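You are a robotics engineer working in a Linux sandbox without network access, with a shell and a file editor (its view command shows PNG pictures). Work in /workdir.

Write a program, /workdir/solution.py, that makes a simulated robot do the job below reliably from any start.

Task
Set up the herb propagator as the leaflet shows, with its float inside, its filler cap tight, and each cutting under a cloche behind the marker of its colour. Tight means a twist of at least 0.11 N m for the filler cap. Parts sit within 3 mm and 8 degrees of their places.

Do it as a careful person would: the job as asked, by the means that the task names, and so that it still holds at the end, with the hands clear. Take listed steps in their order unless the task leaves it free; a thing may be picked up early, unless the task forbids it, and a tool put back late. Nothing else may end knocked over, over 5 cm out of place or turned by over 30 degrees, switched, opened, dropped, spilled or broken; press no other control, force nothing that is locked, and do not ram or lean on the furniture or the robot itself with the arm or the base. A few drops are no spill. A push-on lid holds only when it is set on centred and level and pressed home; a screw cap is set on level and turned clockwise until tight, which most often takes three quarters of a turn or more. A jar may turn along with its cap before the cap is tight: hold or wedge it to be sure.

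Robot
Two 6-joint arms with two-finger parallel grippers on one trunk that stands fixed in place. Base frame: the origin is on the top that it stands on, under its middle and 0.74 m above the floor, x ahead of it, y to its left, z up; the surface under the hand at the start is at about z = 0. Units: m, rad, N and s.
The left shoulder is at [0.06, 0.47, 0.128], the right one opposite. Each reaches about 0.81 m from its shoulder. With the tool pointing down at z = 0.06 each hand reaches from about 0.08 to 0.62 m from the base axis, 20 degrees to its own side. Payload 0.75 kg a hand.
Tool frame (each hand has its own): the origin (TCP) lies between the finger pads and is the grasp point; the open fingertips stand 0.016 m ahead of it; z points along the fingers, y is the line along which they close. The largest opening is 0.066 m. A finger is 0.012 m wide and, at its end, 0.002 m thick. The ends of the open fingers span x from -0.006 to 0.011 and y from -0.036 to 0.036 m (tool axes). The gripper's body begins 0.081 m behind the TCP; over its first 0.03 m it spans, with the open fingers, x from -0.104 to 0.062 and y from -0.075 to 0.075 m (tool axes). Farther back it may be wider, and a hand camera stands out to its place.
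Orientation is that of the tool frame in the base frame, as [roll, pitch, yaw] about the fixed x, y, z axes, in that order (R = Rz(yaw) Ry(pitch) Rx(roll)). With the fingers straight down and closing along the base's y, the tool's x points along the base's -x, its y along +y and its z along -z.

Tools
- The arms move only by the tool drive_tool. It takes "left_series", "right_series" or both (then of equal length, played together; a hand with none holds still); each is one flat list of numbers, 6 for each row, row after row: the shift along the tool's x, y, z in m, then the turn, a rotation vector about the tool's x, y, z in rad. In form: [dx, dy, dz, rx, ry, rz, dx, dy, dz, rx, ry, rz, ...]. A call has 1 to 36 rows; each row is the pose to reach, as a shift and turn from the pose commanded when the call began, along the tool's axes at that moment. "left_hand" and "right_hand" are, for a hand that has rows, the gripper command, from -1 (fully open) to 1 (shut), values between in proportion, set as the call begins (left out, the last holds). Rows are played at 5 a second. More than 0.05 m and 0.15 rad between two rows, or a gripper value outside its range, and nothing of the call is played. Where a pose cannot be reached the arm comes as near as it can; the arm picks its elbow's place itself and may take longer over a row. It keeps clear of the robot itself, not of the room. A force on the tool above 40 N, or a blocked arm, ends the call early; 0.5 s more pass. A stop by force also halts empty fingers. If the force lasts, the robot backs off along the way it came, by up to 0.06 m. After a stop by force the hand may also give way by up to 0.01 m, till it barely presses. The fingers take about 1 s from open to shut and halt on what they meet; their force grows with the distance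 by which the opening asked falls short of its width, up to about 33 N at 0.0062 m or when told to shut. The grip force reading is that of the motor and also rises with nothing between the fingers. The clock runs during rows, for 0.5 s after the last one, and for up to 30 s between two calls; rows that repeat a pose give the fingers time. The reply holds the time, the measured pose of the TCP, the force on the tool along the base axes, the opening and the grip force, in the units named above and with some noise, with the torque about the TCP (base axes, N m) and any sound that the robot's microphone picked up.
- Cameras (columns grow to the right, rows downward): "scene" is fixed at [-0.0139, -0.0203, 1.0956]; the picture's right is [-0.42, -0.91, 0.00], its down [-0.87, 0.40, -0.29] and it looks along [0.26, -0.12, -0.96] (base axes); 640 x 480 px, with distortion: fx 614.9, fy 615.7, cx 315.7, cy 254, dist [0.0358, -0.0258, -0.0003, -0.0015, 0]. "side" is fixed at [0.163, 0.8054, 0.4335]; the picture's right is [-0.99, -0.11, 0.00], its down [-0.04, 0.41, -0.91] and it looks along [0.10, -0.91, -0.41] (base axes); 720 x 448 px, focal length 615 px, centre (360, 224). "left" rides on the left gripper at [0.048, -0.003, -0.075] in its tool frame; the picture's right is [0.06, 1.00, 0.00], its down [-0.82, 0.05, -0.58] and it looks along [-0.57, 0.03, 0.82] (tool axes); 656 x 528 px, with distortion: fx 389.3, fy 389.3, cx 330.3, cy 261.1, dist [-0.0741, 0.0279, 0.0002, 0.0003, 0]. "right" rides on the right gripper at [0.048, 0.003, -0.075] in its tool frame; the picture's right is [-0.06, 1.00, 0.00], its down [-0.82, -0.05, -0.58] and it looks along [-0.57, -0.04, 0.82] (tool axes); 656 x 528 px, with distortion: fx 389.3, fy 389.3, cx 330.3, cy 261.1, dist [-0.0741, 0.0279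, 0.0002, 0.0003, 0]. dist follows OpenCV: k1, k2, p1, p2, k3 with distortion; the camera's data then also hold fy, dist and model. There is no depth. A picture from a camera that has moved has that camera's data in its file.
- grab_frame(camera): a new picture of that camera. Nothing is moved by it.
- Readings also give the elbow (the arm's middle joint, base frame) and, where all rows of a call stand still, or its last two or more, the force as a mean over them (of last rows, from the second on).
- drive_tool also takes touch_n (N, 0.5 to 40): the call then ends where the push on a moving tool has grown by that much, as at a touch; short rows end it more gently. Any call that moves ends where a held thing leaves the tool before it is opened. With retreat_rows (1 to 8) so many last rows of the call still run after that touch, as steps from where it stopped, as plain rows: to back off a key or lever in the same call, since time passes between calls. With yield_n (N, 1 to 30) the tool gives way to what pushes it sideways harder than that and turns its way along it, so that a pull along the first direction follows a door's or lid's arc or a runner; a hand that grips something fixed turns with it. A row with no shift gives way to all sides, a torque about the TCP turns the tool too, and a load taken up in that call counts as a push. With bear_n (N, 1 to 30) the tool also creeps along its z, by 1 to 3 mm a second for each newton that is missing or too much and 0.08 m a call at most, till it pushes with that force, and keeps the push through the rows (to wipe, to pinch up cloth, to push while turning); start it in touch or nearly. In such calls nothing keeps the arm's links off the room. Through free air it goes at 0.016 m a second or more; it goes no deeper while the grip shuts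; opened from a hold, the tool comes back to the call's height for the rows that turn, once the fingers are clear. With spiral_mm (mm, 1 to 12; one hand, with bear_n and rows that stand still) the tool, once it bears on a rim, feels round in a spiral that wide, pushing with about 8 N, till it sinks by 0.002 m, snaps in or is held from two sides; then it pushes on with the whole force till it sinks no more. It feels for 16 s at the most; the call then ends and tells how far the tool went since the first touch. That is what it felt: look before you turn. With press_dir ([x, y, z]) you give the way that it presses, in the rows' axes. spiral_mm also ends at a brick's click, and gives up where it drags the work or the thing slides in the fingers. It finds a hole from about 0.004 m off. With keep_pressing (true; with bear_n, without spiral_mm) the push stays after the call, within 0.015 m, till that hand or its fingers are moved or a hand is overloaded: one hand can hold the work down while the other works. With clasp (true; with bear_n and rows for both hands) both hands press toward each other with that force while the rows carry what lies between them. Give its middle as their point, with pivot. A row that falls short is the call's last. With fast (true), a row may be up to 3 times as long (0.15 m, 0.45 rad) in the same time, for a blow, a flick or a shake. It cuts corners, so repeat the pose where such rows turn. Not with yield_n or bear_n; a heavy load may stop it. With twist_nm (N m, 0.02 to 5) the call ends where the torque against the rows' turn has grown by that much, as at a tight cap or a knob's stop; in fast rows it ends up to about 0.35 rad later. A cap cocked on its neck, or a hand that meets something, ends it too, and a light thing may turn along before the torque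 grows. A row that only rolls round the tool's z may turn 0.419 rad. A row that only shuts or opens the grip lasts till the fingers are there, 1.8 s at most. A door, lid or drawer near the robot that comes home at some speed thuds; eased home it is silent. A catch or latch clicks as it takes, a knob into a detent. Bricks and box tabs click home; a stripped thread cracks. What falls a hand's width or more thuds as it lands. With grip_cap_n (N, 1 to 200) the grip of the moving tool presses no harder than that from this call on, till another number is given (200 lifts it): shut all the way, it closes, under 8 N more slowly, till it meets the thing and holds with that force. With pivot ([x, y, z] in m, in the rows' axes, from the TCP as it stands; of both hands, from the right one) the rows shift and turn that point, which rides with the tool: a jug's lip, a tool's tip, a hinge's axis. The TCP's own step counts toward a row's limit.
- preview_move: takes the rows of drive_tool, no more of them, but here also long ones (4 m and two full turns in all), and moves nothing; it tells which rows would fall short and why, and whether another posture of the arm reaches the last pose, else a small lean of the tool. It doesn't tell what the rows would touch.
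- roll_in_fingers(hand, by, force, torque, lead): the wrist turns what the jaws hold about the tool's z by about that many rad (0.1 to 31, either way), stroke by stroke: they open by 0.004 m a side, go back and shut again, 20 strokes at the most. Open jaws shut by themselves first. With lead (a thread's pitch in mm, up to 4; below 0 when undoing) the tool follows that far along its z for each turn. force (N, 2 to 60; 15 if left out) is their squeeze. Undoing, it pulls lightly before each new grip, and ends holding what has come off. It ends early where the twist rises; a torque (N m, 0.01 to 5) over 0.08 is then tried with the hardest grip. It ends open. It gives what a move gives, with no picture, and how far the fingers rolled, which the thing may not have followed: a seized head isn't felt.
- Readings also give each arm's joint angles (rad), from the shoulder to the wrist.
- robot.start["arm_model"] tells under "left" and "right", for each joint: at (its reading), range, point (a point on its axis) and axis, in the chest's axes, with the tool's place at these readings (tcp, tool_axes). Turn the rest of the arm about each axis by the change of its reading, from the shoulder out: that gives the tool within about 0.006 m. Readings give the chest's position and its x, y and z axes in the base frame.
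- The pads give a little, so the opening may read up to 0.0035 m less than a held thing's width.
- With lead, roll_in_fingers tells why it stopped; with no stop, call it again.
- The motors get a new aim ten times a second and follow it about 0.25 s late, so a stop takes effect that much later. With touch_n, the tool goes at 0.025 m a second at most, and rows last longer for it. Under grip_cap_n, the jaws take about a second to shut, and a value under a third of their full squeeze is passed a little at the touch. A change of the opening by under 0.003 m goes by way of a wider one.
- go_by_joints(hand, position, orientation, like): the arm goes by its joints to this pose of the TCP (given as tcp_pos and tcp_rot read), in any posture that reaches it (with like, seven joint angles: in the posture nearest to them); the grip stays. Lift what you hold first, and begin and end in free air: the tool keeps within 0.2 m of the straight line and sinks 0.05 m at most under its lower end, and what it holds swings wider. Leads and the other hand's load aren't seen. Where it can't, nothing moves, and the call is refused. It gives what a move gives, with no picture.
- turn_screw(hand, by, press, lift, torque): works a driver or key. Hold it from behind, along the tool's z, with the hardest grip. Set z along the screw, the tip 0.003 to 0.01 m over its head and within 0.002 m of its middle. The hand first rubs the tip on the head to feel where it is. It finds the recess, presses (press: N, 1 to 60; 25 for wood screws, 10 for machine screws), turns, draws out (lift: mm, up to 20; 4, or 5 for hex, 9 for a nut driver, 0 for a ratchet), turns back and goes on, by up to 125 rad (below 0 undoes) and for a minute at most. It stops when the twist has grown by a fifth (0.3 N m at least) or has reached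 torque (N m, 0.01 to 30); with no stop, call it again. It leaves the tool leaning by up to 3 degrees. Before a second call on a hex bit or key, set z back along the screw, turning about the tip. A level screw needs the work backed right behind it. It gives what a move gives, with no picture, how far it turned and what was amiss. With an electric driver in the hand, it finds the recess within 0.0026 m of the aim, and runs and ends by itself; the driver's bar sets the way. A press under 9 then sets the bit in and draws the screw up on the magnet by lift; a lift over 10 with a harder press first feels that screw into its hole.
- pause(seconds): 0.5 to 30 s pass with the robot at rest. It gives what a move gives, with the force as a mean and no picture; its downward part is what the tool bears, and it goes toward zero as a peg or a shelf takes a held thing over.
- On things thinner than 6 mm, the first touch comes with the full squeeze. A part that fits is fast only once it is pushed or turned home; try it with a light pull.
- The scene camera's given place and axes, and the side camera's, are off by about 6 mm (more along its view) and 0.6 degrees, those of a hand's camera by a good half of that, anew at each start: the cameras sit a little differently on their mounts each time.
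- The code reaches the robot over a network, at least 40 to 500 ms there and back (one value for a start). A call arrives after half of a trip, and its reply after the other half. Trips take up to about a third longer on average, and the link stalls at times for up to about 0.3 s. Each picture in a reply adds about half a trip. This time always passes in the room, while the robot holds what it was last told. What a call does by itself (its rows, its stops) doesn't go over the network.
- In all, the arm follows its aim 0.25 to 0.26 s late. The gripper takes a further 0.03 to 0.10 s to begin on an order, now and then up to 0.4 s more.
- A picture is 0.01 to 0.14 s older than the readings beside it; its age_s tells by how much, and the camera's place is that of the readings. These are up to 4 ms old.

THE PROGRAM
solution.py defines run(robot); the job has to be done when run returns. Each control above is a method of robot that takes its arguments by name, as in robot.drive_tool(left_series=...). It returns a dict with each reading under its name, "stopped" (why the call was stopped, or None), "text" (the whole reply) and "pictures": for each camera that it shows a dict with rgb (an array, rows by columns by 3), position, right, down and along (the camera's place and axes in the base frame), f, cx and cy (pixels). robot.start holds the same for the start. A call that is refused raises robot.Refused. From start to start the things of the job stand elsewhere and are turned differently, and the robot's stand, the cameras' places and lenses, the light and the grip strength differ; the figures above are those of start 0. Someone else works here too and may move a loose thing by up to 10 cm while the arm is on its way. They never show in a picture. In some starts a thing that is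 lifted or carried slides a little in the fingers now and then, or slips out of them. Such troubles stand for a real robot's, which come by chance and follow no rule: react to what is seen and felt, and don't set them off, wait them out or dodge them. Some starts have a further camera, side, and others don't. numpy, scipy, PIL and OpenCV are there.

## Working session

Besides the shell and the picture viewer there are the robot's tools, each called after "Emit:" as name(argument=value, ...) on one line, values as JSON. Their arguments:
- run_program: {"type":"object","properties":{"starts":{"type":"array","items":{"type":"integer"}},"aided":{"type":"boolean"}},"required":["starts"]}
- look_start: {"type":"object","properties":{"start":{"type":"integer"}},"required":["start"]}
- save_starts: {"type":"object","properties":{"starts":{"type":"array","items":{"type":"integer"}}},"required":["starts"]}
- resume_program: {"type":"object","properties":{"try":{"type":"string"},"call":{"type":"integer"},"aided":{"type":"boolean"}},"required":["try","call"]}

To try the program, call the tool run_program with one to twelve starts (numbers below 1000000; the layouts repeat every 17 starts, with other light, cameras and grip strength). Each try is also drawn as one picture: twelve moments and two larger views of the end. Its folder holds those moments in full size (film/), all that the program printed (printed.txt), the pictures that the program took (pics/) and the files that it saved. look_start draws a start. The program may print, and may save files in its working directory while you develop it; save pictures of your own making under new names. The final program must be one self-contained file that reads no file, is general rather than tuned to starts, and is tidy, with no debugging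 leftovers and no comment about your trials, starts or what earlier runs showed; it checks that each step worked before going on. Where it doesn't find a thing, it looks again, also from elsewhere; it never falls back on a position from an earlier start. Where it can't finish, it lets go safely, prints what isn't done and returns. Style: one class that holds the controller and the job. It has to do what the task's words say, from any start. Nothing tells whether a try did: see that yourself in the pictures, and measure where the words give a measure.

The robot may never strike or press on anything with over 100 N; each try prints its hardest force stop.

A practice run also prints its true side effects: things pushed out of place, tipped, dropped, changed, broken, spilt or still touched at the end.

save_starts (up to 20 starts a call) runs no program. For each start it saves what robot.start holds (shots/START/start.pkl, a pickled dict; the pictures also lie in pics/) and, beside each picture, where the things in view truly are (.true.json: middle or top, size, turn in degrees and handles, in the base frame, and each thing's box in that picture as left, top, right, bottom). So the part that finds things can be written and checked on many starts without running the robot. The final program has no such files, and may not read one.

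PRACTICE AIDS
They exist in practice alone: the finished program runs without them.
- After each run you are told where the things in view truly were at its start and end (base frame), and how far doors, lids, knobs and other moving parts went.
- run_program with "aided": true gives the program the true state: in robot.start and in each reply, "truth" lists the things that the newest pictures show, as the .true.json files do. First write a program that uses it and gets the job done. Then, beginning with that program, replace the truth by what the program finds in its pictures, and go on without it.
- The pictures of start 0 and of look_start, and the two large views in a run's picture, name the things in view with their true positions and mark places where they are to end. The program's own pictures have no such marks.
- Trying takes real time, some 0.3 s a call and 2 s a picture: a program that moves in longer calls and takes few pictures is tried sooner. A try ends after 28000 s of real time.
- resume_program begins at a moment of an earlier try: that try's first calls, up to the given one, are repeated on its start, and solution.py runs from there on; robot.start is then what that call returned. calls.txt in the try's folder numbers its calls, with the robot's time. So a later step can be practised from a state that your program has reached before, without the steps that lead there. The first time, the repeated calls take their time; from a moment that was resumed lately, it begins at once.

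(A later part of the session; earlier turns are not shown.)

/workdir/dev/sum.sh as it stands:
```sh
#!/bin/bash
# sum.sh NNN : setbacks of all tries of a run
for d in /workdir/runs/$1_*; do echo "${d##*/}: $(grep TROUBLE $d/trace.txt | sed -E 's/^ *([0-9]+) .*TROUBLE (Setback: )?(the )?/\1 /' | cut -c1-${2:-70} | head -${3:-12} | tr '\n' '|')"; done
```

Emit:
run_program(starts=[108,113,124,102,110,112,114,115], aided=true)

```text
start 108: the program ran to its end; ended at 1782 s after 963 calls; force stops 0; side effects: none; picture: runs/028_start108/film.png
truly, at the start (base frame, m): stoneware trough middle [0.261, 0.05, 0.031], turned 112.0 degrees; level float middle [0.221, 0.418, 0.048], turned -89.0 degrees; pot deck middle [0.398, 0.335, 0.034], turned -89.0 degrees; net pot middle [0.2, -0.439, 0.024], turned 113.0 degrees; basil cutting middle [0.335, -0.32, 0.047], turned -90.0 degrees; basil marker middle [0.245, -0.24, 0.034], turned -90.0 degrees; cloche middle [0.253, 0.345, 0.051], turned -89.0 degrees; net pot middle [0.549, -0.253, 0.024], turned -29.0 degrees; sage cutting middle [0.335, -0.16, 0.047], turned -90.0 degrees; sage marker middle [0.245, -0.315, 0.034], turned -90.0 degrees; cloche middle [0.214, 0.252, 0.051], turned -89.0 degrees; net pot middle [0.42, -0.231, 0.032], turned -150.0 degrees; oregano cutting middle [0.335, -0.24, 0.047], turned -90.0 degrees; oregano marker middle [0.245, -0.165, 0.034], turned -90.0 degrees; cloche middle [0.302, 0.259, 0.051], turned -89.0 degrees; filler cap middle [0.281, 0.418, 0.016], turned -89.0 degrees
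truly, at the end (base frame, m): stoneware trough middle [0.262, 0.049, 0.031], turned 112.0 degrees; level float middle [0.276, 0.096, 0.046], turned -133.0 degrees; pot deck middle [0.261, 0.049, 0.072], turned 112.0 degrees; net pot middle [0.214, 0.111, 0.056], turned -62.0 degrees; basil cutting middle [0.271, -0.028, 0.091], turned -34.0 degrees; basil marker middle [0.324, -0.006, 0.094], turned 112.0 degrees; cloche middle [0.243, 0.042, 0.111], turned -117.0 degrees; net pot middle [0.243, 0.042, 0.056], turned -68.0 degrees; sage cutting middle [0.243, 0.043, 0.091], turned 39.0 degrees; sage marker middle [0.296, 0.063, 0.094], turned 112.0 degrees; cloche middle [0.213, 0.111, 0.111], turned -97.0 degrees; net pot middle [0.271, -0.028, 0.056], turned -124.0 degrees; oregano cutting middle [0.213, 0.112, 0.091], turned -105.0 degrees; oregano marker middle [0.244, -0.167, 0.034], turned -90.0 degrees; cloche middle [0.273, -0.028, 0.111], turned -115.0 degrees; filler cap middle [0.307, 0.027, 0.085], turned -16.0 degrees
Not done: put the blue marker in, put the yellow m
GRADE red marker 2.2/6, blue marker 2.3/6, yellow cutting 2.4/0, cloche 2.3/0, yellow marker 307.6/0
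time 1782 calls 963 cpu 774

start 113: the program ran to its end; ended at 2487 s after 1125 calls; force stops 0; side effects: none; picture: runs/028_start113/film.png
truly, at the start (base frame, m): stoneware trough middle [0.32, 0.04, 0.031], turned -84.0 degrees; level float middle [0.173, 0.414, 0.048], turned -86.0 degrees; pot deck middle [0.353, 0.339, 0.034], turned -86.0 degrees; net pot middle [0.093, -0.244, 0.021], turned 96.0 degrees; basil cutting middle [0.285, -0.32, 0.047], turned -90.0 degrees; basil marker middle [0.195, -0.24, 0.034], turned -90.0 degrees; cloche middle [0.189, 0.337, 0.051], turned 8.0 degrees; net pot middle [0.145, -0.036, 0.024], turned 139.0 degrees; sage cutting middle [0.285, -0.16, 0.047], turned -90.0 degrees; sage marker middle [0.195, -0.315, 0.034], turned -90.0 degrees; cloche middle [0.173, 0.248, 0.051], turned -86.0 degrees; net pot middle [0.277, -0.429, 0.021], turned -34.0 degrees; oregano cutting middle [0.285, -0.24, 0.047], turned -90.0 degrees; oregano marker middle [0.195, -0.165, 0.034], turned -90.0 degrees; cloche middle [0.261, 0.259, 0.051], turned -86.0 degrees; filler cap middle [0.233, 0.417, 0.016], turned -86.0 degrees
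truly, at the end (base frame, m): stoneware trough middle [0.32, 0.04, 0.031], turned -84.0 degrees; level float middle [0.173, 0.441, 0.043], turned -128.0 degrees; pot deck middle [0.353, 0.339, 0.034], turned -86.0 degrees; net pot middle [0.093, -0.244, 0.021], turned 96.0 degrees; basil cutting middle [0.285, -0.32, 0.047], turned -90.0 degrees; basil marker middle [0.195, -0.24, 0.034], turned -90.0 degrees; cloche middle [0.189, 0.337, 0.051], turned 8.0 degrees; net pot middle [0.145, -0.036, 0.024], turned 139.0 degrees; sage cutting middle [0.285, -0.16, 0.047], turned -90.0 degrees; sage marker middle [0.195, -0.315, 0.034], turned -90.0 degrees; cloche middle [0.173, 0.248, 0.051], turned -86.0 degrees; net pot middle [0.277, -0.429, 0.021], turned -34.0 degrees; oregano cutting middle [0.285, -0.24, 0.047], turned -90.0 degrees; oregano marker middle [0.195, -0.165, 0.034], turned -90.0 degrees; cloche middle [0.261, 0.259, 0.051], turned -86.0 degrees; filler cap middle [0.233, 0.417, 0.016], turned -86.0 degrees
Not done: put the float in, put the deck in, put t
GRADE deck 303.2/0, float 457.7/50, cap 98.9/0, pot 502.7/0, red cutting 739.7/0, cloche 189.8/0, red marker 661.1/0, pot 439.5/0, blue cutting 507.9/0, cloche 139.3/0, blue marker 662.2/0, pot 380.6/0, yellow cutting 513.9/0, cloche 118.4/0, yellow marker 444.4/0
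time 2487 calls 1125 cpu 474

start 124: the program ran to its end; ended at 1228 s after 868 calls; force stops 0; side effects: none; picture: runs/028_start124/film.png
truly, at the start (base frame, m): stoneware trough middle [0.199, 0.042, 0.031], turned 47.0 degrees; level float middle [0.229, 0.407, 0.048], turned -89.0 degrees; pot deck middle [0.406, 0.326, 0.034], turned -89.0 degrees; net pot middle [0.534, -0.386, 0.021], turned -135.0 degrees; basil cutting middle [0.335, -0.32, 0.047], turned -90.0 degrees; basil marker middle [0.245, -0.24, 0.034], turned -90.0 degrees; cloche middle [0.276, 0.332, 0.051], turned -108.0 degrees; net pot middle [0.114, -0.189, 0.024], turned 43.0 degrees; sage cutting middle [0.335, -0.16, 0.047], turned -90.0 degrees; sage marker middle [0.245, -0.315, 0.034], turned -90.0 degrees; cloche middle [0.222, 0.242, 0.051], turned -89.0 degrees; net pot middle [0.527, -0.282, 0.021], turned 50.0 degrees; oregano cutting middle [0.266, -0.257, 0.026], turned -43.0 degrees; oregano marker middle [0.245, -0.165, 0.034], turned -90.0 degrees; cloche middle [0.31, 0.249, 0.051], turned -89.0 degrees; filler cap middle [0.289, 0.408, 0.016], turned -89.0 degrees
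truly, at the end (base frame, m): stoneware trough middle [0.2, 0.041, 0.031], turned 47.0 degrees; level float middle [0.248, 0.048, 0.046], turned -135.0 degrees; pot deck middle [0.199, 0.041, 0.072], turned 47.0 degrees; net pot middle [0.236, 0.108, 0.056], turned -144.0 degrees; basil cutting middle [0.136, -0.002, 0.091], turned -41.0 degrees; basil marker middle [0.177, -0.04, 0.094], turned 47.0 degrees; cloche middle [0.135, -0.001, 0.111], turned -158.0 degrees; net pot middle [0.135, -0.001, 0.056], turned 85.0 degrees; sage cutting middle [0.185, 0.054, 0.091], turned -56.0 degrees; sage marker middle [0.229, 0.014, 0.094], turned 47.0 degrees; cloche middle [0.236, 0.109, 0.111], turned -97.0 degrees; net pot middle [0.186, 0.054, 0.056], turned 139.0 degrees; oregano cutting middle [0.236, 0.108, 0.091], turned -83.0 degrees; oregano marker middle [0.28, 0.069, 0.094], turned 47.0 degrees; cloche middle [0.185, 0.054, 0.111], turned -116.0 degrees; filler cap middle [0.199, -0.009, 0.085], turned -69.0 degrees
The propagator is set up.
GRADE red cutting 2.3/0
time 1227 calls 868 cpu 175

start 102: the program ran to its end; ended at 1116 s after 715 calls; force stops 0; side effects: none; picture: runs/028_start102/film.png
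truly, at the start (base frame, m): stoneware trough middle [0.263, -0.031, 0.031], turned 24.0 degrees; level float middle [0.231, 0.315, 0.048], turned -89.0 degrees; pot deck middle [0.408, 0.234, 0.034], turned -89.0 degrees; net pot middle [0.137, -0.251, 0.021], turned -92.0 degrees; basil cutting middle [0.335, -0.42, 0.047], turned -90.0 degrees; basil marker middle [0.245, -0.34, 0.034], turned -90.0 degrees; cloche middle [0.263, 0.243, 0.051], turned -89.0 degrees; net pot middle [0.463, -0.318, 0.032], turned 117.0 degrees; sage cutting middle [0.335, -0.26, 0.047], turned -90.0 degrees; sage marker middle [0.245, -0.415, 0.034], turned -90.0 degrees; cloche middle [0.225, 0.15, 0.051], turned -89.0 degrees; net pot middle [0.215, -0.514, 0.021], turned -4.0 degrees; oregano cutting middle [0.279, -0.3, 0.026], turned 57.0 degrees; oregano marker middle [0.245, -0.265, 0.034], turned -90.0 degrees; cloche middle [0.313, 0.157, 0.051], turned -89.0 degrees; filler cap middle [0.291, 0.317, 0.016], turned -89.0 degrees
truly, at the end (base frame, m): stoneware trough middle [0.263, -0.031, 0.031], turned 24.0 degrees; level float middle [0.31, -0.043, 0.046], turned -113.0 degrees; pot deck middle [0.263, -0.032, 0.072], turned 24.0 degrees; net pot middle [0.255, -0.015, 0.056], turned 78.0 degrees; basil cutting middle [0.186, -0.046, 0.091], turned -15.0 degrees; basil marker middle [0.211, -0.099, 0.094], turned 24.0 degrees; cloche middle [0.186, -0.045, 0.111], turned -113.0 degrees; net pot middle [0.186, -0.046, 0.056], turned -152.0 degrees; sage cutting middle [0.254, -0.015, 0.091], turned -64.0 degrees; sage marker middle [0.28, -0.068, 0.094], turned 24.0 degrees; cloche middle [0.323, 0.017, 0.111], turned -91.0 degrees; net pot middle [0.322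, 0.017, 0.056], turned 92.0 degrees; oregano cutting middle [0.322, 0.017, 0.091], turned -24.0 degrees; oregano marker middle [0.348, -0.037, 0.094], turned 24.0 degrees; cloche middle [0.255, -0.014, 0.111], turned -101.0 degrees; filler cap middle [0.242, -0.078, 0.085], turned -28.0 degrees
The propagator is set up.
GRADE pot 2.1/0, yellow cutting 2.1/0
time 1115 calls 715 cpu 140

start 110: the program ran to its end; ended at 1731 s after 923 calls; force stops 0; side effects: none; picture: runs/028_start110/film.png
truly, at the start (base frame, m): stoneware trough middle [0.286, 0.008, 0.031], turned -92.0 degrees; level float middle [0.185, 0.365, 0.048], turned -90.0 degrees; pot deck middle [0.36, 0.28, 0.034], turned -90.0 degrees; net pot middle [0.276, -0.508, 0.024], turned -53.0 degrees; basil cutting middle [0.367, -0.304, 0.026], turned -116.0 degrees; basil marker middle [0.195, -0.29, 0.034], turned -90.0 degrees; cloche middle [0.215, 0.292, 0.051], turned -90.0 degrees; net pot middle [0.177, -0.035, 0.024], turned 7.0 degrees; sage cutting middle [0.285, -0.21, 0.047], turned -90.0 degrees; sage marker middle [0.195, -0.365, 0.034], turned -90.0 degrees; cloche middle [0.175, 0.2, 0.051], turned -90.0 degrees; net pot middle [0.512, -0.294, 0.024], turned -68.0 degrees; oregano cutting middle [0.285, -0.289, 0.047], turned -89.0 degrees; oregano marker middle [0.195, -0.215, 0.034], turned -90.0 degrees; cloche middle [0.263, 0.205, 0.051], turned -90.0 degrees; filler cap middle [0.245, 0.365, 0.016], turned -90.0 degrees
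truly, at the end (base frame, m): stoneware trough middle [0.287, 0.007, 0.031], turned -92.0 degrees; level float middle [0.256, -0.029, 0.046], turned -116.0 degrees; pot deck middle [0.288, 0.007, 0.072], turned -92.0 degrees; net pot middle [0.304, -0.068, 0.056], turned -4.0 degrees; basil cutting middle [0.31, 0.082, 0.091], turned -122.0 degrees; basil marker middle [0.25, 0.083, 0.094], turned -92.0 degrees; cloche middle [0.308, 0.007, 0.111], turned -107.0 degrees; net pot middle [0.31, 0.082, 0.056], turned 17.0 degrees; sage cutting middle [0.306, 0.007, 0.091], turned -84.0 degrees; sage marker middle [0.247, 0.009, 0.094], turned -92.0 degrees; cloche middle [0.309, 0.082, 0.111], turned -70.0 degrees; net pot middle [0.307, 0.008, 0.056], turned 44.0 degrees; oregano cutting middle [0.305, -0.067, 0.091], turned -74.0 degrees; oregano marker middle [0.245, -0.066, 0.094], turned -92.0 degrees; cloche middle [0.304, -0.067, 0.111], turned -66.0 degrees; filler cap middle [0.255, 0.046, 0.085], turned 173.0 degrees
The propagator is set up.
GRADE all within 2 mm
time 1731 calls 923 cpu 560

start 112: the program ran to its end; ended at 970 s after 783 calls; force stops 0; side effects: none; picture: runs/028_start112/film.png
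truly, at the start (base frame, m): stoneware trough middle [0.276, 0.022, 0.031], turned 177.0 degrees; level float middle [0.163, 0.347, 0.048], turned -84.0 degrees; pot deck middle [0.346, 0.28, 0.034], turned -84.0 degrees; net pot middle [0.2, -0.096, 0.024], turned 99.0 degrees; basil cutting middle [0.285, -0.37, 0.047], turned -90.0 degrees; basil marker middle [0.195, -0.29, 0.034], turned -90.0 degrees; cloche middle [0.2, 0.277, 0.051], turned -84.0 degrees; net pot middle [0.366, -0.101, 0.024], turned -42.0 degrees; sage cutting middle [0.285, -0.21, 0.047], turned -90.0 degrees; sage marker middle [0.195, -0.365, 0.034], turned -90.0 degrees; cloche middle [0.17, 0.182, 0.051], turned -84.0 degrees; net pot middle [0.088, -0.308, 0.021], turned -105.0 degrees; oregano cutting middle [0.285, -0.289, 0.047], turned -90.0 degrees; oregano marker middle [0.195, -0.215, 0.034], turned -90.0 degrees; cloche middle [0.257, 0.195, 0.051], turned -84.0 degrees; filler cap middle [0.223, 0.353, 0.016], turned -84.0 degrees
truly, at the end (base frame, m): stoneware trough middle [0.277, 0.021, 0.031], turned 176.0 degrees; level float middle [0.242, 0.054, 0.046], turned -110.0 degrees; pot deck middle [0.276, 0.021, 0.072], turned 176.0 degrees; net pot middle [0.349, -0.004, 0.056], turned 125.0 degrees; basil cutting middle [0.349, -0.004, 0.091], turned -175.0 degrees; basil marker middle [0.353, 0.056, 0.094], turned 176.0 degrees; cloche middle [0.2, 0.007, 0.111], turned -111.0 degrees; net pot middle [0.274, 0.001, 0.056], turned -66.0 degrees; sage cutting middle [0.275, 0.001, 0.091], turned -99.0 degrees; sage marker middle [0.278, 0.062, 0.094], turned 176.0 degrees; cloche middle [0.275, 0.002, 0.111], turned -82.0 degrees; net pot middle [0.2, 0.006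, 0.056], turned 60.0 degrees; oregano cutting middle [0.2, 0.007, 0.091], turned -120.0 degrees; oregano marker middle [0.204, 0.066, 0.094], turned 176.0 degrees; cloche middle [0.349, -0.005, 0.111], turned -85.0 degrees; filler cap middle [0.316, 0.052, 0.085], turned 177.0 degrees
The propagator is set up.
GRADE all within 2 mm
time 970 calls 783 cpu 135

start 114: the program ran to its end; ended at 1158 s after 842 calls; force stops 0; side effects: none; picture: runs/028_start114/film.png
truly, at the start (base frame, m): stoneware trough middle [0.257, -0.004, 0.031], turned -91.0 degrees; level float middle [0.235, 0.365, 0.048], turned -90.0 degrees; pot deck middle [0.41, 0.28, 0.034], turned -90.0 degrees; net pot middle [0.139, -0.239, 0.021], turned -49.0 degrees; basil cutting middle [0.335, -0.37, 0.047], turned -91.0 degrees; basil marker middle [0.245, -0.29, 0.034], turned -90.0 degrees; cloche middle [0.265, 0.292, 0.051], turned -90.0 degrees; net pot middle [0.093, -0.327, 0.024], turned -14.0 degrees; sage cutting middle [0.335, -0.21, 0.047], turned -90.0 degrees; sage marker middle [0.245, -0.365, 0.034], turned -90.0 degrees; cloche middle [0.225, 0.2, 0.051], turned -90.0 degrees; net pot middle [0.436, 0.068, 0.024], turned 20.0 degrees; oregano cutting middle [0.369, -0.348, 0.026], turned 35.0 degrees; oregano marker middle [0.245, -0.215, 0.034], turned -90.0 degrees; cloche middle [0.313, 0.205, 0.051], turned -90.0 degrees; filler cap middle [0.295, 0.365, 0.016], turned -90.0 degrees
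truly, at the end (base frame, m): stoneware trough middle [0.257, -0.004, 0.031], turned -91.0 degrees; level float middle [0.227, -0.041, 0.046], turned -138.0 degrees; pot deck middle [0.256, -0.005, 0.072], turned -91.0 degrees; net pot middle [0.273, -0.079, 0.056], turned -59.0 degrees; basil cutting middle [0.276, 0.07, 0.091], turned 157.0 degrees; basil marker middle [0.216, 0.07, 0.094], turned -91.0 degrees; cloche middle [0.273, -0.078, 0.111], turned -140.0 degrees; net pot middle [0.274, -0.005, 0.056], turned -134.0 degrees; sage cutting middle [0.274, -0.006, 0.091], turned -74.0 degrees; sage marker middle [0.218, -0.004, 0.094], turned -91.0 degrees; cloche middle [0.275, 0.071, 0.111], turned -100.0 degrees; net pot middle [0.275, 0.07, 0.056], turned -68.0 degrees; oregano cutting middle [0.273, -0.079, 0.091], turned -127.0 degrees; oregano marker middle [0.215, -0.079, 0.094], turned -90.0 degrees; cloche middle [0.275, -0.004, 0.111], turned -103.0 degrees; filler cap middle [0.222, 0.033, 0.085], turned 113.0 degrees
The propagator is set up.
GRADE blue marker 2.0/6, cloche 2.4/0
time 1158 calls 842 cpu 284

start 115: the program ran to its end; ended at 1269 s after 791 calls; force stops 0; side effects: none; picture: runs/028_start115/film.png
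truly, at the start (base frame, m): stoneware trough middle [0.217, 0.078, 0.031], turned 167.0 degrees; level float middle [0.235, 0.415, 0.048], turned -90.0 degrees; pot deck middle [0.41, 0.33, 0.034], turned -90.0 degrees; net pot middle [0.395, -0.415, 0.024], turned 101.0 degrees; basil cutting middle [0.335, -0.32, 0.047], turned -90.0 degrees; basil marker middle [0.245, -0.24, 0.034], turned -90.0 degrees; cloche middle [0.265, 0.342, 0.051], turned -90.0 degrees; net pot middle [0.441, -0.044, 0.021], turned -141.0 degrees; sage cutting middle [0.335, -0.16, 0.047], turned -90.0 degrees; sage marker middle [0.245, -0.315, 0.034], turned -90.0 degrees; cloche middle [0.225, 0.25, 0.051], turned -90.0 degrees; net pot middle [0.486, -0.418, 0.021], turned 15.0 degrees; oregano cutting middle [0.335, -0.239, 0.047], turned -90.0 degrees; oregano marker middle [0.245, -0.165, 0.034], turned -90.0 degrees; cloche middle [0.313, 0.255, 0.051], turned -90.0 degrees; filler cap middle [0.295, 0.415, 0.016], turned -90.0 degrees
truly, at the end (base frame, m): stoneware trough middle [0.217, 0.078, 0.031], turned 167.0 degrees; level float middle [0.188, 0.116, 0.046], turned -147.0 degrees; pot deck middle [0.218, 0.078, 0.072], turned 167.0 degrees; net pot middle [0.286, 0.041, 0.056], turned 173.0 degrees; basil cutting middle [0.286, 0.041, 0.091], turned -38.0 degrees; basil marker middle [0.3, 0.101, 0.094], turned 167.0 degrees; cloche middle [0.215, 0.06, 0.111], turned -138.0 degrees; net pot middle [0.14, 0.076, 0.056], turned 154.0 degrees; sage cutting middle [0.213, 0.059, 0.091], turned -112.0 degrees; sage marker middle [0.227, 0.117, 0.094], turned 167.0 degrees; cloche middle [0.141, 0.076, 0.111], turned -109.0 degrees; net pot middle [0.214, 0.059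, 0.056], turned 132.0 degrees; oregano cutting middle [0.139, 0.076, 0.091], turned -60.0 degrees; oregano marker middle [0.154, 0.134, 0.094], turned 167.0 degrees; cloche middle [0.286, 0.04, 0.111], turned -103.0 degrees; filler cap middle [0.262, 0.102, 0.085], turned -17.0 degrees
The propagator is set up.
GRADE cloche 2.7/0
time 1269 calls 791 cpu 194
```

```bash
cd /workdir; dev/sum.sh 028 70 40; cat dev/tr.sh
```

```text
028_start102: 714 The propagator is set up.|
028_start108: 380 right arm would fall short.|385 right arm would fall short.|511 blue cutting doesn't go into its place.|703 cloche doesn't sit right.|836 red marker doesn't go into its place.|894 blue marker doesn't sit right.|905 left arm is at the end of its reach.|907 no hand can bring the blue marker to its place.|909 no hand can bring the blue marker to its place.|911 no hand can bring the blue marker to its place.|913 no hand can bring the blue marker to its place.|915 no hand can bring the blue marker to its place.|917 no hand can bring the blue marker to its place.|919 no hand can bring the blue marker to its place.|921 no hand can bring the blue marker to its place.|923 no hand can bring the blue marker to its place.|925 no hand can bring the blue marker to its place.|927 no hand can bring the blue marker to its place.|929 no hand can bring the blue marker to its place.|931 no hand can bring the blue marker to its place.|933 no hand can bring the blue marker to its place.|935 no hand can bring the blue marker to its place.|937 no hand can bring the blue marker to its place.|939 no hand can bring the blue marker to its place.|941 no hand can bring the blue marker to its place.|943 no hand can bring the blue marker to its place.|945 no hand can bring the blue marker to its place.|947 no hand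 can bring the blue marker to its place.|949 no hand can bring the blue marker to its place.|951 no hand can bring the blue marker to its place.|953 no hand can bring the blue marker to its place.|955 no hand can bring the blue marker to its place.|957 no hand can bring the blue marker to its place.|959 no hand can bring the blue marker to its place.|961 no hand can bring the blue marker to its place.|962 Not done: put the blue marker in, put the yellow marker in, check |
028_start110: 475 right arm finds no clear way.|477 right arm finds no clear way.|479 right arm finds no clear way.|481 right arm finds no clear way.|483 right arm finds no clear way.|485 right arm finds no clear way.|487 right arm finds no clear way.|534 red cutting doesn't go into its place.|540 red cutting has swung in the fingers.|922 The propagator is set up.|
028_start112: 369 yellow cutting doesn't go into its place.|782 The propagator is set up.|
028_start113: 69 left arm would fall short.|73 left arm would fall short.|92 left arm's move was cut short (stopped in row 3 (left hand): the he|137 float isn't to be seen.|177 float isn't to be seen.|220 float isn't to be seen.|265 float isn't to be seen.|306 float isn't to be seen.|347 float isn't to be seen.|391 float isn't to be seen.|432 float isn't to be seen.|470 float isn't to be seen.|517 float isn't to be seen.|572 float isn't to be seen.|612 float isn't to be seen.|657 float isn't to be seen.|701 float isn't to be seen.|739 float isn't to be seen.|780 float isn't to be seen.|818 float isn't to be seen.|856 float isn't to be seen.|897 float isn't to be seen.|909 left arm would fall short.|913 left arm would fall short.|918 float isn't where it was.|961 float isn't to be seen.|999 float isn't to be seen.|1040 float isn't to be seen.|1080 float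 isn't to be seen.|1123 float isn't to be seen.|1124 Not done: put the float in, put the deck in, put the cap in, tigh|
028_start114: 83 deck slipped out of the fingers.|139 left arm's move was cut short (stopped in row 1 (left hand): the h|722 yellow marker doesn't go into its place.|739 yellow marker doesn't go into its place.|754 yellow marker doesn't go into its place.|841 The propagator is set up.|
028_start115: 662 right arm's move was cut short (stopped in row 8 (right hand): the|790 The propagator is set up.|
028_start124: 867 The propagator is set up.|
#!/bin/bash
# tr.sh run from to
awk -v a=$2 -v b=$3 '$1>=a && $1<=b' /workdir/runs/$1/trace.txt | sed -E 's/^ *([0-9]+) +[0-9.]+ +/\1 /' | cut -c1-${4:-140}
```

```bash
cd /workdir; dev/tr.sh 028_start108 815 909 150
```

```text
815 look#168 right  red marker:0.83/s0/e0.52 red marker:0.31/s0/e1.00X red marker:0.39/s3/e0.80X red marker:0.30/s1/e0.54X red marker:0.46/s2/e0.59 re
816 step r z83.6 miss [0.1 -0.0 0.4] 0.2 F [-1.2 0.1 2.5] w47.9 g0
817 look#169 right  red marker:0.99/s1/e0.52 chg[0.3 -0.0 0.8] tilt1.0 ERR[2.3 2.1 1.0]1
818 step r z78.2 miss [0.7 0.2 -1.0] 0.1 F [2.3 2.5 0.2] w47.9 g0
819 step r z74.2 miss [-0.2 -0.0 0.2] 0.4 F [-0.7 0.6 1.0] w47.9 g0
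820 step r z70.2 miss [-0.3 -0.1 0.5] 0.4 F [0.1 0.7 1.5] w47.9 g0
821 step r z64.1 miss [-0.5 0.2 -1.6] 0.4 F [0.0 -0.2 1.1] w47.9 g0
822 step r z59.3 miss [0.4 -0.4 -1.1] 0.3 F [0.5 -0.1 1.2] w47.9 g0
822 advance left -1.0
823 fingers 0.0 -> 37.0 g18
824 step r z85.4 miss [0.7 -0.4 -2.6] 0.4 F [-0.4 1.1 -1.1] w37.0 g18
825 look#170 right  red marker:0.85/s1/e0.72 red marker:0.23/s0/e1.00X red marker:0.05/s1/e0.95X red marker:0.46/s1/e1.00 red marker:0.50/s4/e0.99 red
826 travel r [326 -2 160] w36.9
828 look#171 right  deck:0.96/s1/e0.28 red marker:0.51/s2/e1.00 red marker:0.50/s1/e1.00 red marker:0.44/s4/e0.93X red marker:0.47/s2/e0.92 red marker
829 step r z140.8 miss [0.5 0.3 -0.6] 0.1 F [0.1 0.5 2.0] w36.9 g18
830 look#172 right  deck:0.96/s1/e0.27 red marker:0.77/s0/e0.68 red marker:0.64/s0/e0.94 red marker:0.41/s5/e0.93X red marker:0.41/s4/e0.95X red marke
831 step r z143.8 miss [0.9 -0.6 0.5] 0.4 F [-3.3 -4.6 -0.8] w36.9 g18
832 step r z142.8 miss [0.4 0.1 -0.5] 0.4 F [-2.3 -5.4 -1.7] w36.9 g18
833 step r z136.6 miss [-0.4 1.0 -1.7] 0.1 F [3.7 5.0 1.2] w36.9 g18
834 step r z136.7 miss [-0.5 0.6 4.5] 0.6 F [2.5 5.6 3.8] w36.9 g17
835 step r z136.7 miss [-0.3 0.5 4.5] 0.6 F [-2.0 -2.2 2.5] w36.9 g18
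835 advance left 15.9
836 look#173 right  deck:0.93/s1/e0.21 red marker:0.90/s0/e0.64 chg[0.1 0.1 -0.3] tilt1.2 ERR[1.6 4.3 -1.5]-3
836 TROUBLE Setback: the red marker doesn't go into its place.
836 == SNAP put the red marker in cpu 246
839 step r z175.7 miss [0.3 0.9 -0.3] 0.2 F [-2.8 -5.4 -1.7] w36.9 g18
839 PLAN red marker right HELD 2.2 seat [330 -1 148]
840 travel r [328 0 167] w36.9
842 look#174 right  deck:0.96/s1/e0.33 red marker:0.92/s3/e1.00 chg[-0.5 -0.2 0.8] tilt4.5 ERR[1.0 3.0 -0.4]1
843 step r z137.2 miss [1.9 0.7 -5.7] 0.4 F [3.0 4.6 1.1] w36.9 g18
844 step r z144.0 miss [-0.0 -1.2 1.0] 0.1 F [3.5 4.9 -0.6] w36.9 g18
845 step r z142.8 miss [-0.0 0.6 -0.1] 0.3 F [-3.2 -5.6 -1.0] w36.9 g18
846 look#175 right  deck:0.96/s0/e0.26 red marker:0.82/s0/e0.69 red marker:0.53/s0/e1.00 red marker:0.42/s5/e0.94X red marker:0.35/s2/e0.87X red marke
847 step r z137.6 miss [1.3 -0.2 -0.8] 0.3 F [2.7 4.0 1.2] w36.9 g18
848 step r z132.2 miss [1.3 -0.6 -0.9] 0.5 F [2.9 4.3 0.1] w36.9 g18
849 step r z127.2 miss [-0.1 0.3 -0.5] 0.3 F [3.2 4.2 0.0] w36.9 g18
850 step r z123.7 miss [-0.1 0.2 1.0] 0.3 F [0.2 0.7 1.5] w36.9 g18
851 step r z120.7 miss [0.5 0.1 0.3] 0.2 F [-2.2 -3.6 4.8] w36.9 g18
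851 advance left 0.3
852 look#176 right  red marker:0.82/s0/e0.54 red marker:0.49/s0/e0.82 red marker:0.40/s3/e0.76X red marker:0.43/s2/e0.53X red marker:0.91/s2/e0.56 red
853 fingers 46.9 -> 46.9 g0
854 step r z175.7 miss [0.2 0.8 -2.7] 0.4 F [0.6 1.0 -1.4] w46.9 g0
855 look#177 right  deck:0.95/s1/e0.28 red marker:0.84/s0/e0.52 red marker:0.63/s3/e1.00 red marker:0.40/s3/e1.00X red marker:0.45/s2/e0.68X red marke
856 travel r [369 -38 152] w66.1
857 look#178 right  deck:0.98/s0/e0.13 red marker:0.98/s1/e0.55 chg[-0.4 -0.1 1.0] tilt0.9 ERR[0.3 3.9 -0.0]1
857 VERIFY red marker True [-74.5 -40.2 -0.5] rot [-0.6 0.4 -0.0]
857 == SNAP put the blue marker in cpu 261
859 PLAN blue marker right (1, -20, 0) 2.4 seat [249 -311 38]
860 travel r [272 -313 120] w47.9
862 look#179 right  blue marker:0.85/s2/e0.55 blue marker:0.00/s0/e1.00X blue marker:0.43/s6/e1.00X blue marker:0.43/s1/e0.60X blue marker:0.85/s3/e0.
863 step r z83.6 miss [-0.2 1.7 0.7] 0.3 F [0.6 0.6 1.9] w47.9 g0
864 step r z82.4 miss [-0.3 0.2 -0.5] 0.1 F [0.7 0.9 1.0] w47.9 g0
865 look#180 right  blue marker:0.92/s1/e0.56 chg[-0.2 -0.1 -0.0] tilt0.7 ERR[2.8 2.8 1.1]1
866 step r z78.0 miss [-0.3 0.5 -0.2] 0.1 F [2.1 1.2 -0.3] w47.9 g0
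867 step r z73.5 miss [-0.6 0.7 -0.2] 0.2 F [-0.1 -0.2 0.7] w47.9 g0
868 step r z68.5 miss [1.0 1.0 -0.6] 0.1 F [0.2 0.6 1.6] w47.9 g0
869 step r z64.9 miss [-0.1 0.8 0.2] 0.4 F [0.6 0.1 1.3] w47.9 g0
870 step r z59.8 miss [0.8 0.1 -0.9] 0.3 F [0.5 0.0 1.1] w47.9 g0
870 advance left -0.2
871 fingers 0.0 -> 37.4 g18
872 step r z87.1 miss [0.3 -1.2 -1.8] 0.4 F [-0.2 0.3 -1.7] w37.4 g18
873 look#181 right  blue marker:0.94/s1/e1.00 chg[-0.4 -0.3 -0.2] tilt1.1 ERR[2.6 2.6 0.1]0
874 travel r [296 66 162] w37.4
876 look#182 right  deck:0.89/s0/e0.30 blue marker:0.87/s0/e1.00 blue marker:0.34/s9/e0.80X blue marker:0.42/s9/e0.92X blue marker:0.57/s2/e1.00 blue 
877 step r z142.6 miss [0.3 0.3 3.2] 0.1 F [1.6 5.5 0.7] w37.4 g18
878 step r z138.1 miss [0.2 -0.4 -1.3] 0.2 F [0.9 5.0 1.0] w37.4 g18
879 look#183 right  deck:0.97/s0/e0.25 blue marker:0.86/s0/e0.66 blue marker:0.29/s1/e1.00X blue marker:0.24/s4/e0.69X blue marker:0.55/s2/e1.00 blue 
880 step r z133.7 miss [-0.5 0.8 0.1] 0.2 F [2.2 6.4 0.6] w37.4 g18
881 step r z128.3 miss [0.3 -0.7 -0.9] 0.6 F [1.4 7.3 0.5] w37.4 g18
882 step r z123.5 miss [-0.0 -0.7 -0.3] 0.2 F [-0.2 0.3 0.8] w37.4 g18
883 step r z119.8 miss [0.3 -0.7 0.7] 0.3 F [0.1 0.9 1.2] w37.4 g18
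884 step r z118.2 miss [-0.3 -0.7 1.3] 0.3 F [-1.0 -3.6 6.3] w37.4 g18
885 step r z118.0 miss [0.6 0.5 1.1] 0.3 F [-1.4 -5.4 5.0] w37.4 g18
886 step r z118.0 miss [0.2 0.6 1.1] 0.6 F [0.7 2.3 8.4] w37.4 g18
886 advance left 1.1
887 look#184 right  deck:0.90/s0/e0.14 blue marker:0.61/s0/e0.38 blue marker:0.35/s2/e0.41X blue marker:0.68/s1/e0.38 blue marker:0.66/s1/e0.42 blue m
888 fingers 47.4 -> 47.2 g0
889 step r z164.0 miss [-1.2 -1.2 -3.1] 0.8 F [0.2 0.7 -1.4] w47.2 g0
890 look#185 right  deck:0.77/s0/e0.24 blue marker:0.77/s2/e0.51 blue marker:0.50/s4/e1.00 blue marker:0.29/s3/e0.86X blue marker:0.55/s1/e0.55 blue m
891 travel r [278 64 175] w65.8
892 look#186 right  deck:0.95/s1/e0.48 blue marker:0.66/s2/e0.56 blue marker:0.14/s1/e0.89X blue marker:0.54/s1/e0.84 blue marker:0.43/s3/e0.71X blue 
893 travel r [277 64 172] w65.8
894 look#187 right  deck:0.98/s0/e0.47 blue marker:0.36/s0/e0.76X blue marker:0.18/s1/e0.90X blue marker:0.56/s2/e0.51 blue marker:0.67/s4/e0.56 blue 
894 VERIFY blue marker False [-18.0 -32.6 6.4] rot [5.9 37.4 3.2]
894 TROUBLE Setback: the blue marker doesn't sit right.
894 == SNAP put the blue marker in cpu 296
896 PLAN blue marker left (0, 10, 1) 4.5 seat [295 63 95]
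897 travel r [304 -545 253] w65.8
898 travel l [287 104 166] w13.8
900 look#188 left  deck:0.98/s0/e0.22 blue marker:0.65/s1/e0.93 blue marker:0.16/s6/e0.76X blue marker:0.89/s4/e0.57 blue marker:0.38/s1/e0.68X blue m
901 step l z139.2 miss [-1.2 -1.6 -0.9] 0.2 F [-2.4 1.6 -0.5] w13.8 g0
902 step l z138.9 miss [-0.5 0.1 -1.2] 0.5 F [0.9 -1.4 -1.1] w13.8 g0
903 look#189 left  deck:0.98/s0/e0.19 blue marker:0.37/s0/e0.91X blue marker:0.33/s3/e0.69X blue marker:0.83/s3/e0.57 blue marker:0.53/s2/e0.68 blue m
904 step l z133.5 miss [1.9 -4.8 13.2] 2.1 F [1.5 -1.8 8.7] w13.8 g0
905 step l z133.0 miss [2.4 -3.7 12.6] 3.0 F [0.9 -2.7 16.4] w13.7 g0
905 step l z133.0 miss [-0.9 2.3 3.8] 3.0 F [0.9 -2.7 16.4] w13.7 g0
905 TROUBLE Setback: the left arm is at the end of its reach.
905 == SNAP put the blue marker in cpu 308
907 TROUBLE Setback: no hand can bring the blue marker to its place.
907 == SNAP put the blue marker in cpu 325
909 TROUBLE Setback: no hand can bring the blue marker to its place.
909 == SNAP put the blue marker in cpu 340
```

```bash
cd /workdir; dev/tr.sh 028_start113 60 112 170; ls runs/028_start113/pics | head -120 | grep png | tr '\n' ' '
```

```text
60 travel l [382 346 212] w65.9
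61 look#28 left  deck:0.89/s1/e0.96 chg[-0.0 -0.1 -0.0] tilt0.1 ERR[-1.8 2.0 -0.4]0
62 travel l [349 46 208] w65.9
63 look#29 left  trough:0.61/s1/e0.84 trough:0.28/s5/e0.76X trough:0.69/s4/e0.85 trough:0.70/s0/e0.85 trough:0.73/s4/e0.85 trough:0.36/s5/e0.86X yellow marker:0.42/s0/e1.
64 travel l [288 109 190] w65.9
65 look#30 left  trough:0.73/s1/e0.67 chg[-0.0 0.0 -0.0] tilt0.0 ERR[-0.3 1.4 0.4]0
65 == SNAP put the float in cpu 52
67 PLAN float left (0, 20, 0) 1.0 seat [171 415 47]
68 travel l [195 411 144] w17.6
69 TROUBLE Setback: the left arm would fall short.
69 == SNAP put the float in cpu 53
71 PLAN float left (0, -10, 0) 1.0 seat [171 415 47]
72 travel l [179 406 147] w17.6
73 TROUBLE Setback: the left arm would fall short.
73 == SNAP put the float in cpu 55
75 PLAN float left (0, 30, 0) 1.3 seat [171 415 47]
76 travel l [199 435 138] w17.6
78 look#31 left  float:0.76/s0/e0.81 chg[0.1 0.0 -0.0] tilt0.1 ERR[-1.7 0.8 -0.7]0
79 step l z107.0 miss [0.7 1.0 -0.0] 0.4 F [0.5 0.2 1.8] w17.6 g0
80 step l z106.2 miss [-1.1 -0.5 -0.8] 0.5 F [-0.2 -0.4 0.7] w17.6 g0
81 step l z107.1 miss [-0.1 -0.1 0.0] 0.2 F [0.2 0.4 -1.5] w17.6 g0
82 look#32 left  float:0.92/s0/e0.72 chg[-0.2 0.0 -0.3] tilt0.1 ERR[-1.9 0.8 -0.9]0
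83 step l z104.3 miss [1.6 0.2 1.1] 0.3 F [2.5 1.9 0.2] w17.6 g0
84 step l z99.9 miss [-0.4 0.1 -0.8] 0.3 F [1.0 0.0 2.3] w17.6 g0
85 step l z95.8 miss [0.7 -0.0 -0.3] 0.3 F [0.8 0.4 0.9] w17.6 g0
86 step l z91.1 miss [-0.3 0.2 -1.1] 0.4 F [2.1 0.5 -0.4] w17.6 g0
87 step l z87.9 miss [1.0 -0.6 0.5] 0.7 F [4.5 0.4 0.1] w17.5 g0
88 step l z86.2 miss [1.2 -0.6 0.3] 0.5 F [3.2 -0.7 3.0] w17.3 g0
88 advance left 0.5
89 fingers 0.0 -> 6.5 g19
90 ! drive_tool stopped in row 3 (left hand): the held thing left the tool; the commanded pose is now the measured one [] 
92 step l z114.2 miss [-0.2 1.9 -0.9] 0.5 F [0.4 -0.2 0.7] w0.0 g19
92 TROUBLE Setback: the left arm's move was cut short (stopped in row 3 (left hand): the held thing left the tool).
92 == SNAP put the float in cpu 57
95 step l z166.0 miss [-0.6 0.3 -0.2] 0.2 F [-1.8 -0.1 -2.0] w0.0 g19
96 travel l [123 441 271] w65.6
97 look#33 left  deck:0.98/s7/e0.98
98 travel l [175 382 165] w65.6
99 look#34 left  deck:0.98/s2/e0.26 float:0.17/s0/e0.84X float:0.22/s7/e0.62X float:0.35/s6/e0.62X float:0.29/s2/e0.70X float:0.28/s2/e0.75X float:0.53/s7/e0.60 float:0.5
100 travel l [255 478 145] w65.6
101 look#35 left  chg[-0.0 0.0 0.0] tilt98.5 ERR[-4.8 -1.5 -27.7]49
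102 travel l [177 414 173] w65.6
103 look#36 left  chg[-0.0 -0.0 0.0] tilt98.5
104 travel l [296 557 250] w65.6
105 look#37 scene  trough:0.90/s1/e1.00 deck:0.98/s1/e1.00
106 travel l [242 360 176] w65.6
107 look#38 left  deck:0.95/s1/e0.41 chg[0.0 -0.0 -0.0] tilt0.3
108 travel l [117 422 272] w65.6
109 look#39 left  deck:0.99/s6/e0.77
110 travel l [198 462 174] w65.6
111 look#40 left  deck:0.95/s0/e0.24 chg[0.1 0.1 -0.0] tilt93.7
112 travel l [297 556 250] w65.6
000_left.png 000_right.png 000_scene.png 000_side.png 006_scene.png 009_left.png 012_left.png 014_left.png 017_left.png 019_left.png 022_left.png 024_left.png 027_left.png 031_right.png 033_right.png 036_right.png 039_right.png 041_right.png 044_right.png 047_right.png 049_right.png 052_right.png 055_right.png 059_left.png 061_left.png 064_left.png 066_left.png 069_scene.png 071_left.png 074_left.png 076_left.png 078_left.png 081_left.png 083_left.png 098_left.png 1002_right.png 1004_scene.png 1006_left.png 1010_left.png 1012_left.png 1014_scene.png 1016_left.png 1018_left.png 1021_right.png 1023_right.png 1025_right.png 1027_right.png 1029_right.png 102_left.png 1031_right.png 1034_left.png 1036_left.png 1038_left.png 1040_left.png 1042_scene.png 1044_left.png 1048_left.png 1050_scene.png 1052_left.png 1054_left.png 
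```

```bash
cd /workdir/dev; cat t_fit.py t_seq.py; python t_fit.py 028_start108:887 028_start108:890 028_start108:892 028_start108:894 028_start108:900 028_start108:903
```

```text
"""t_fit.py run:call ... -- the subject's first, nudged and best fits."""
from trial import *
ims=[]
for a in sys.argv[1:]:
    run,k=a.split(':')
    for n,g,cam,sub,T in looks(run,lambda n,_:n==int(k)):
        v=g.look(cam,sub); F=[f for t,f in v.fits if t is sub]
        ims+=[fit_picture(v,f,400,25) for f in (F[0],F[len(F)//2],max(F,key=lambda f:f.share))]
mont(ims,3,'/workdir/tmp/m.png',.9)
"""t_seq.py run from to -- replays the looks at a subject in sequence, keeping its replayed pose."""
from trial import *
run,a,b=sys.argv[1],int(sys.argv[2]),int(sys.argv[3]); keep=None; ims=[]
for n,g,cam,sub,T in looks(run,lambda n,name:a<=n<=b):
    if keep and keep[0] is sub and keep[1] is sub.holder: sub.pose=keep[2]
    v=g.take_picture(cam,sub); g.track(v,g.deck); got=[]; real=Gardener.hunt
    g.hunt=lambda *x:(got.append(real(g,*x)),got[-1])[1]
    g.track(v,sub); del g.hunt; F=[f for t,f in v.fits if t is sub]; best=(got or F)[0]
    E=errors(g,T)[[t is sub for t in g.things].index(True)]; keep=sub,sub.holder,sub.pose
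    print(n,'first %.2f/e%.2f chosen %.2f/e%.2f max %.2f'%(F[0].share,F[0].edges.exposed,best.share,best.edges.exposed,max(f.share for f in F)),f3(E[0]),'%.1f'%E[1],'tilt %.1f'%np.degrees(angle_between(g.where(sub)[:3,2],Z)))
    ims.append(fit_picture(v,best,400,25))
mont(ims[:12],4,'/workdir/tmp/m.png',.8)
```

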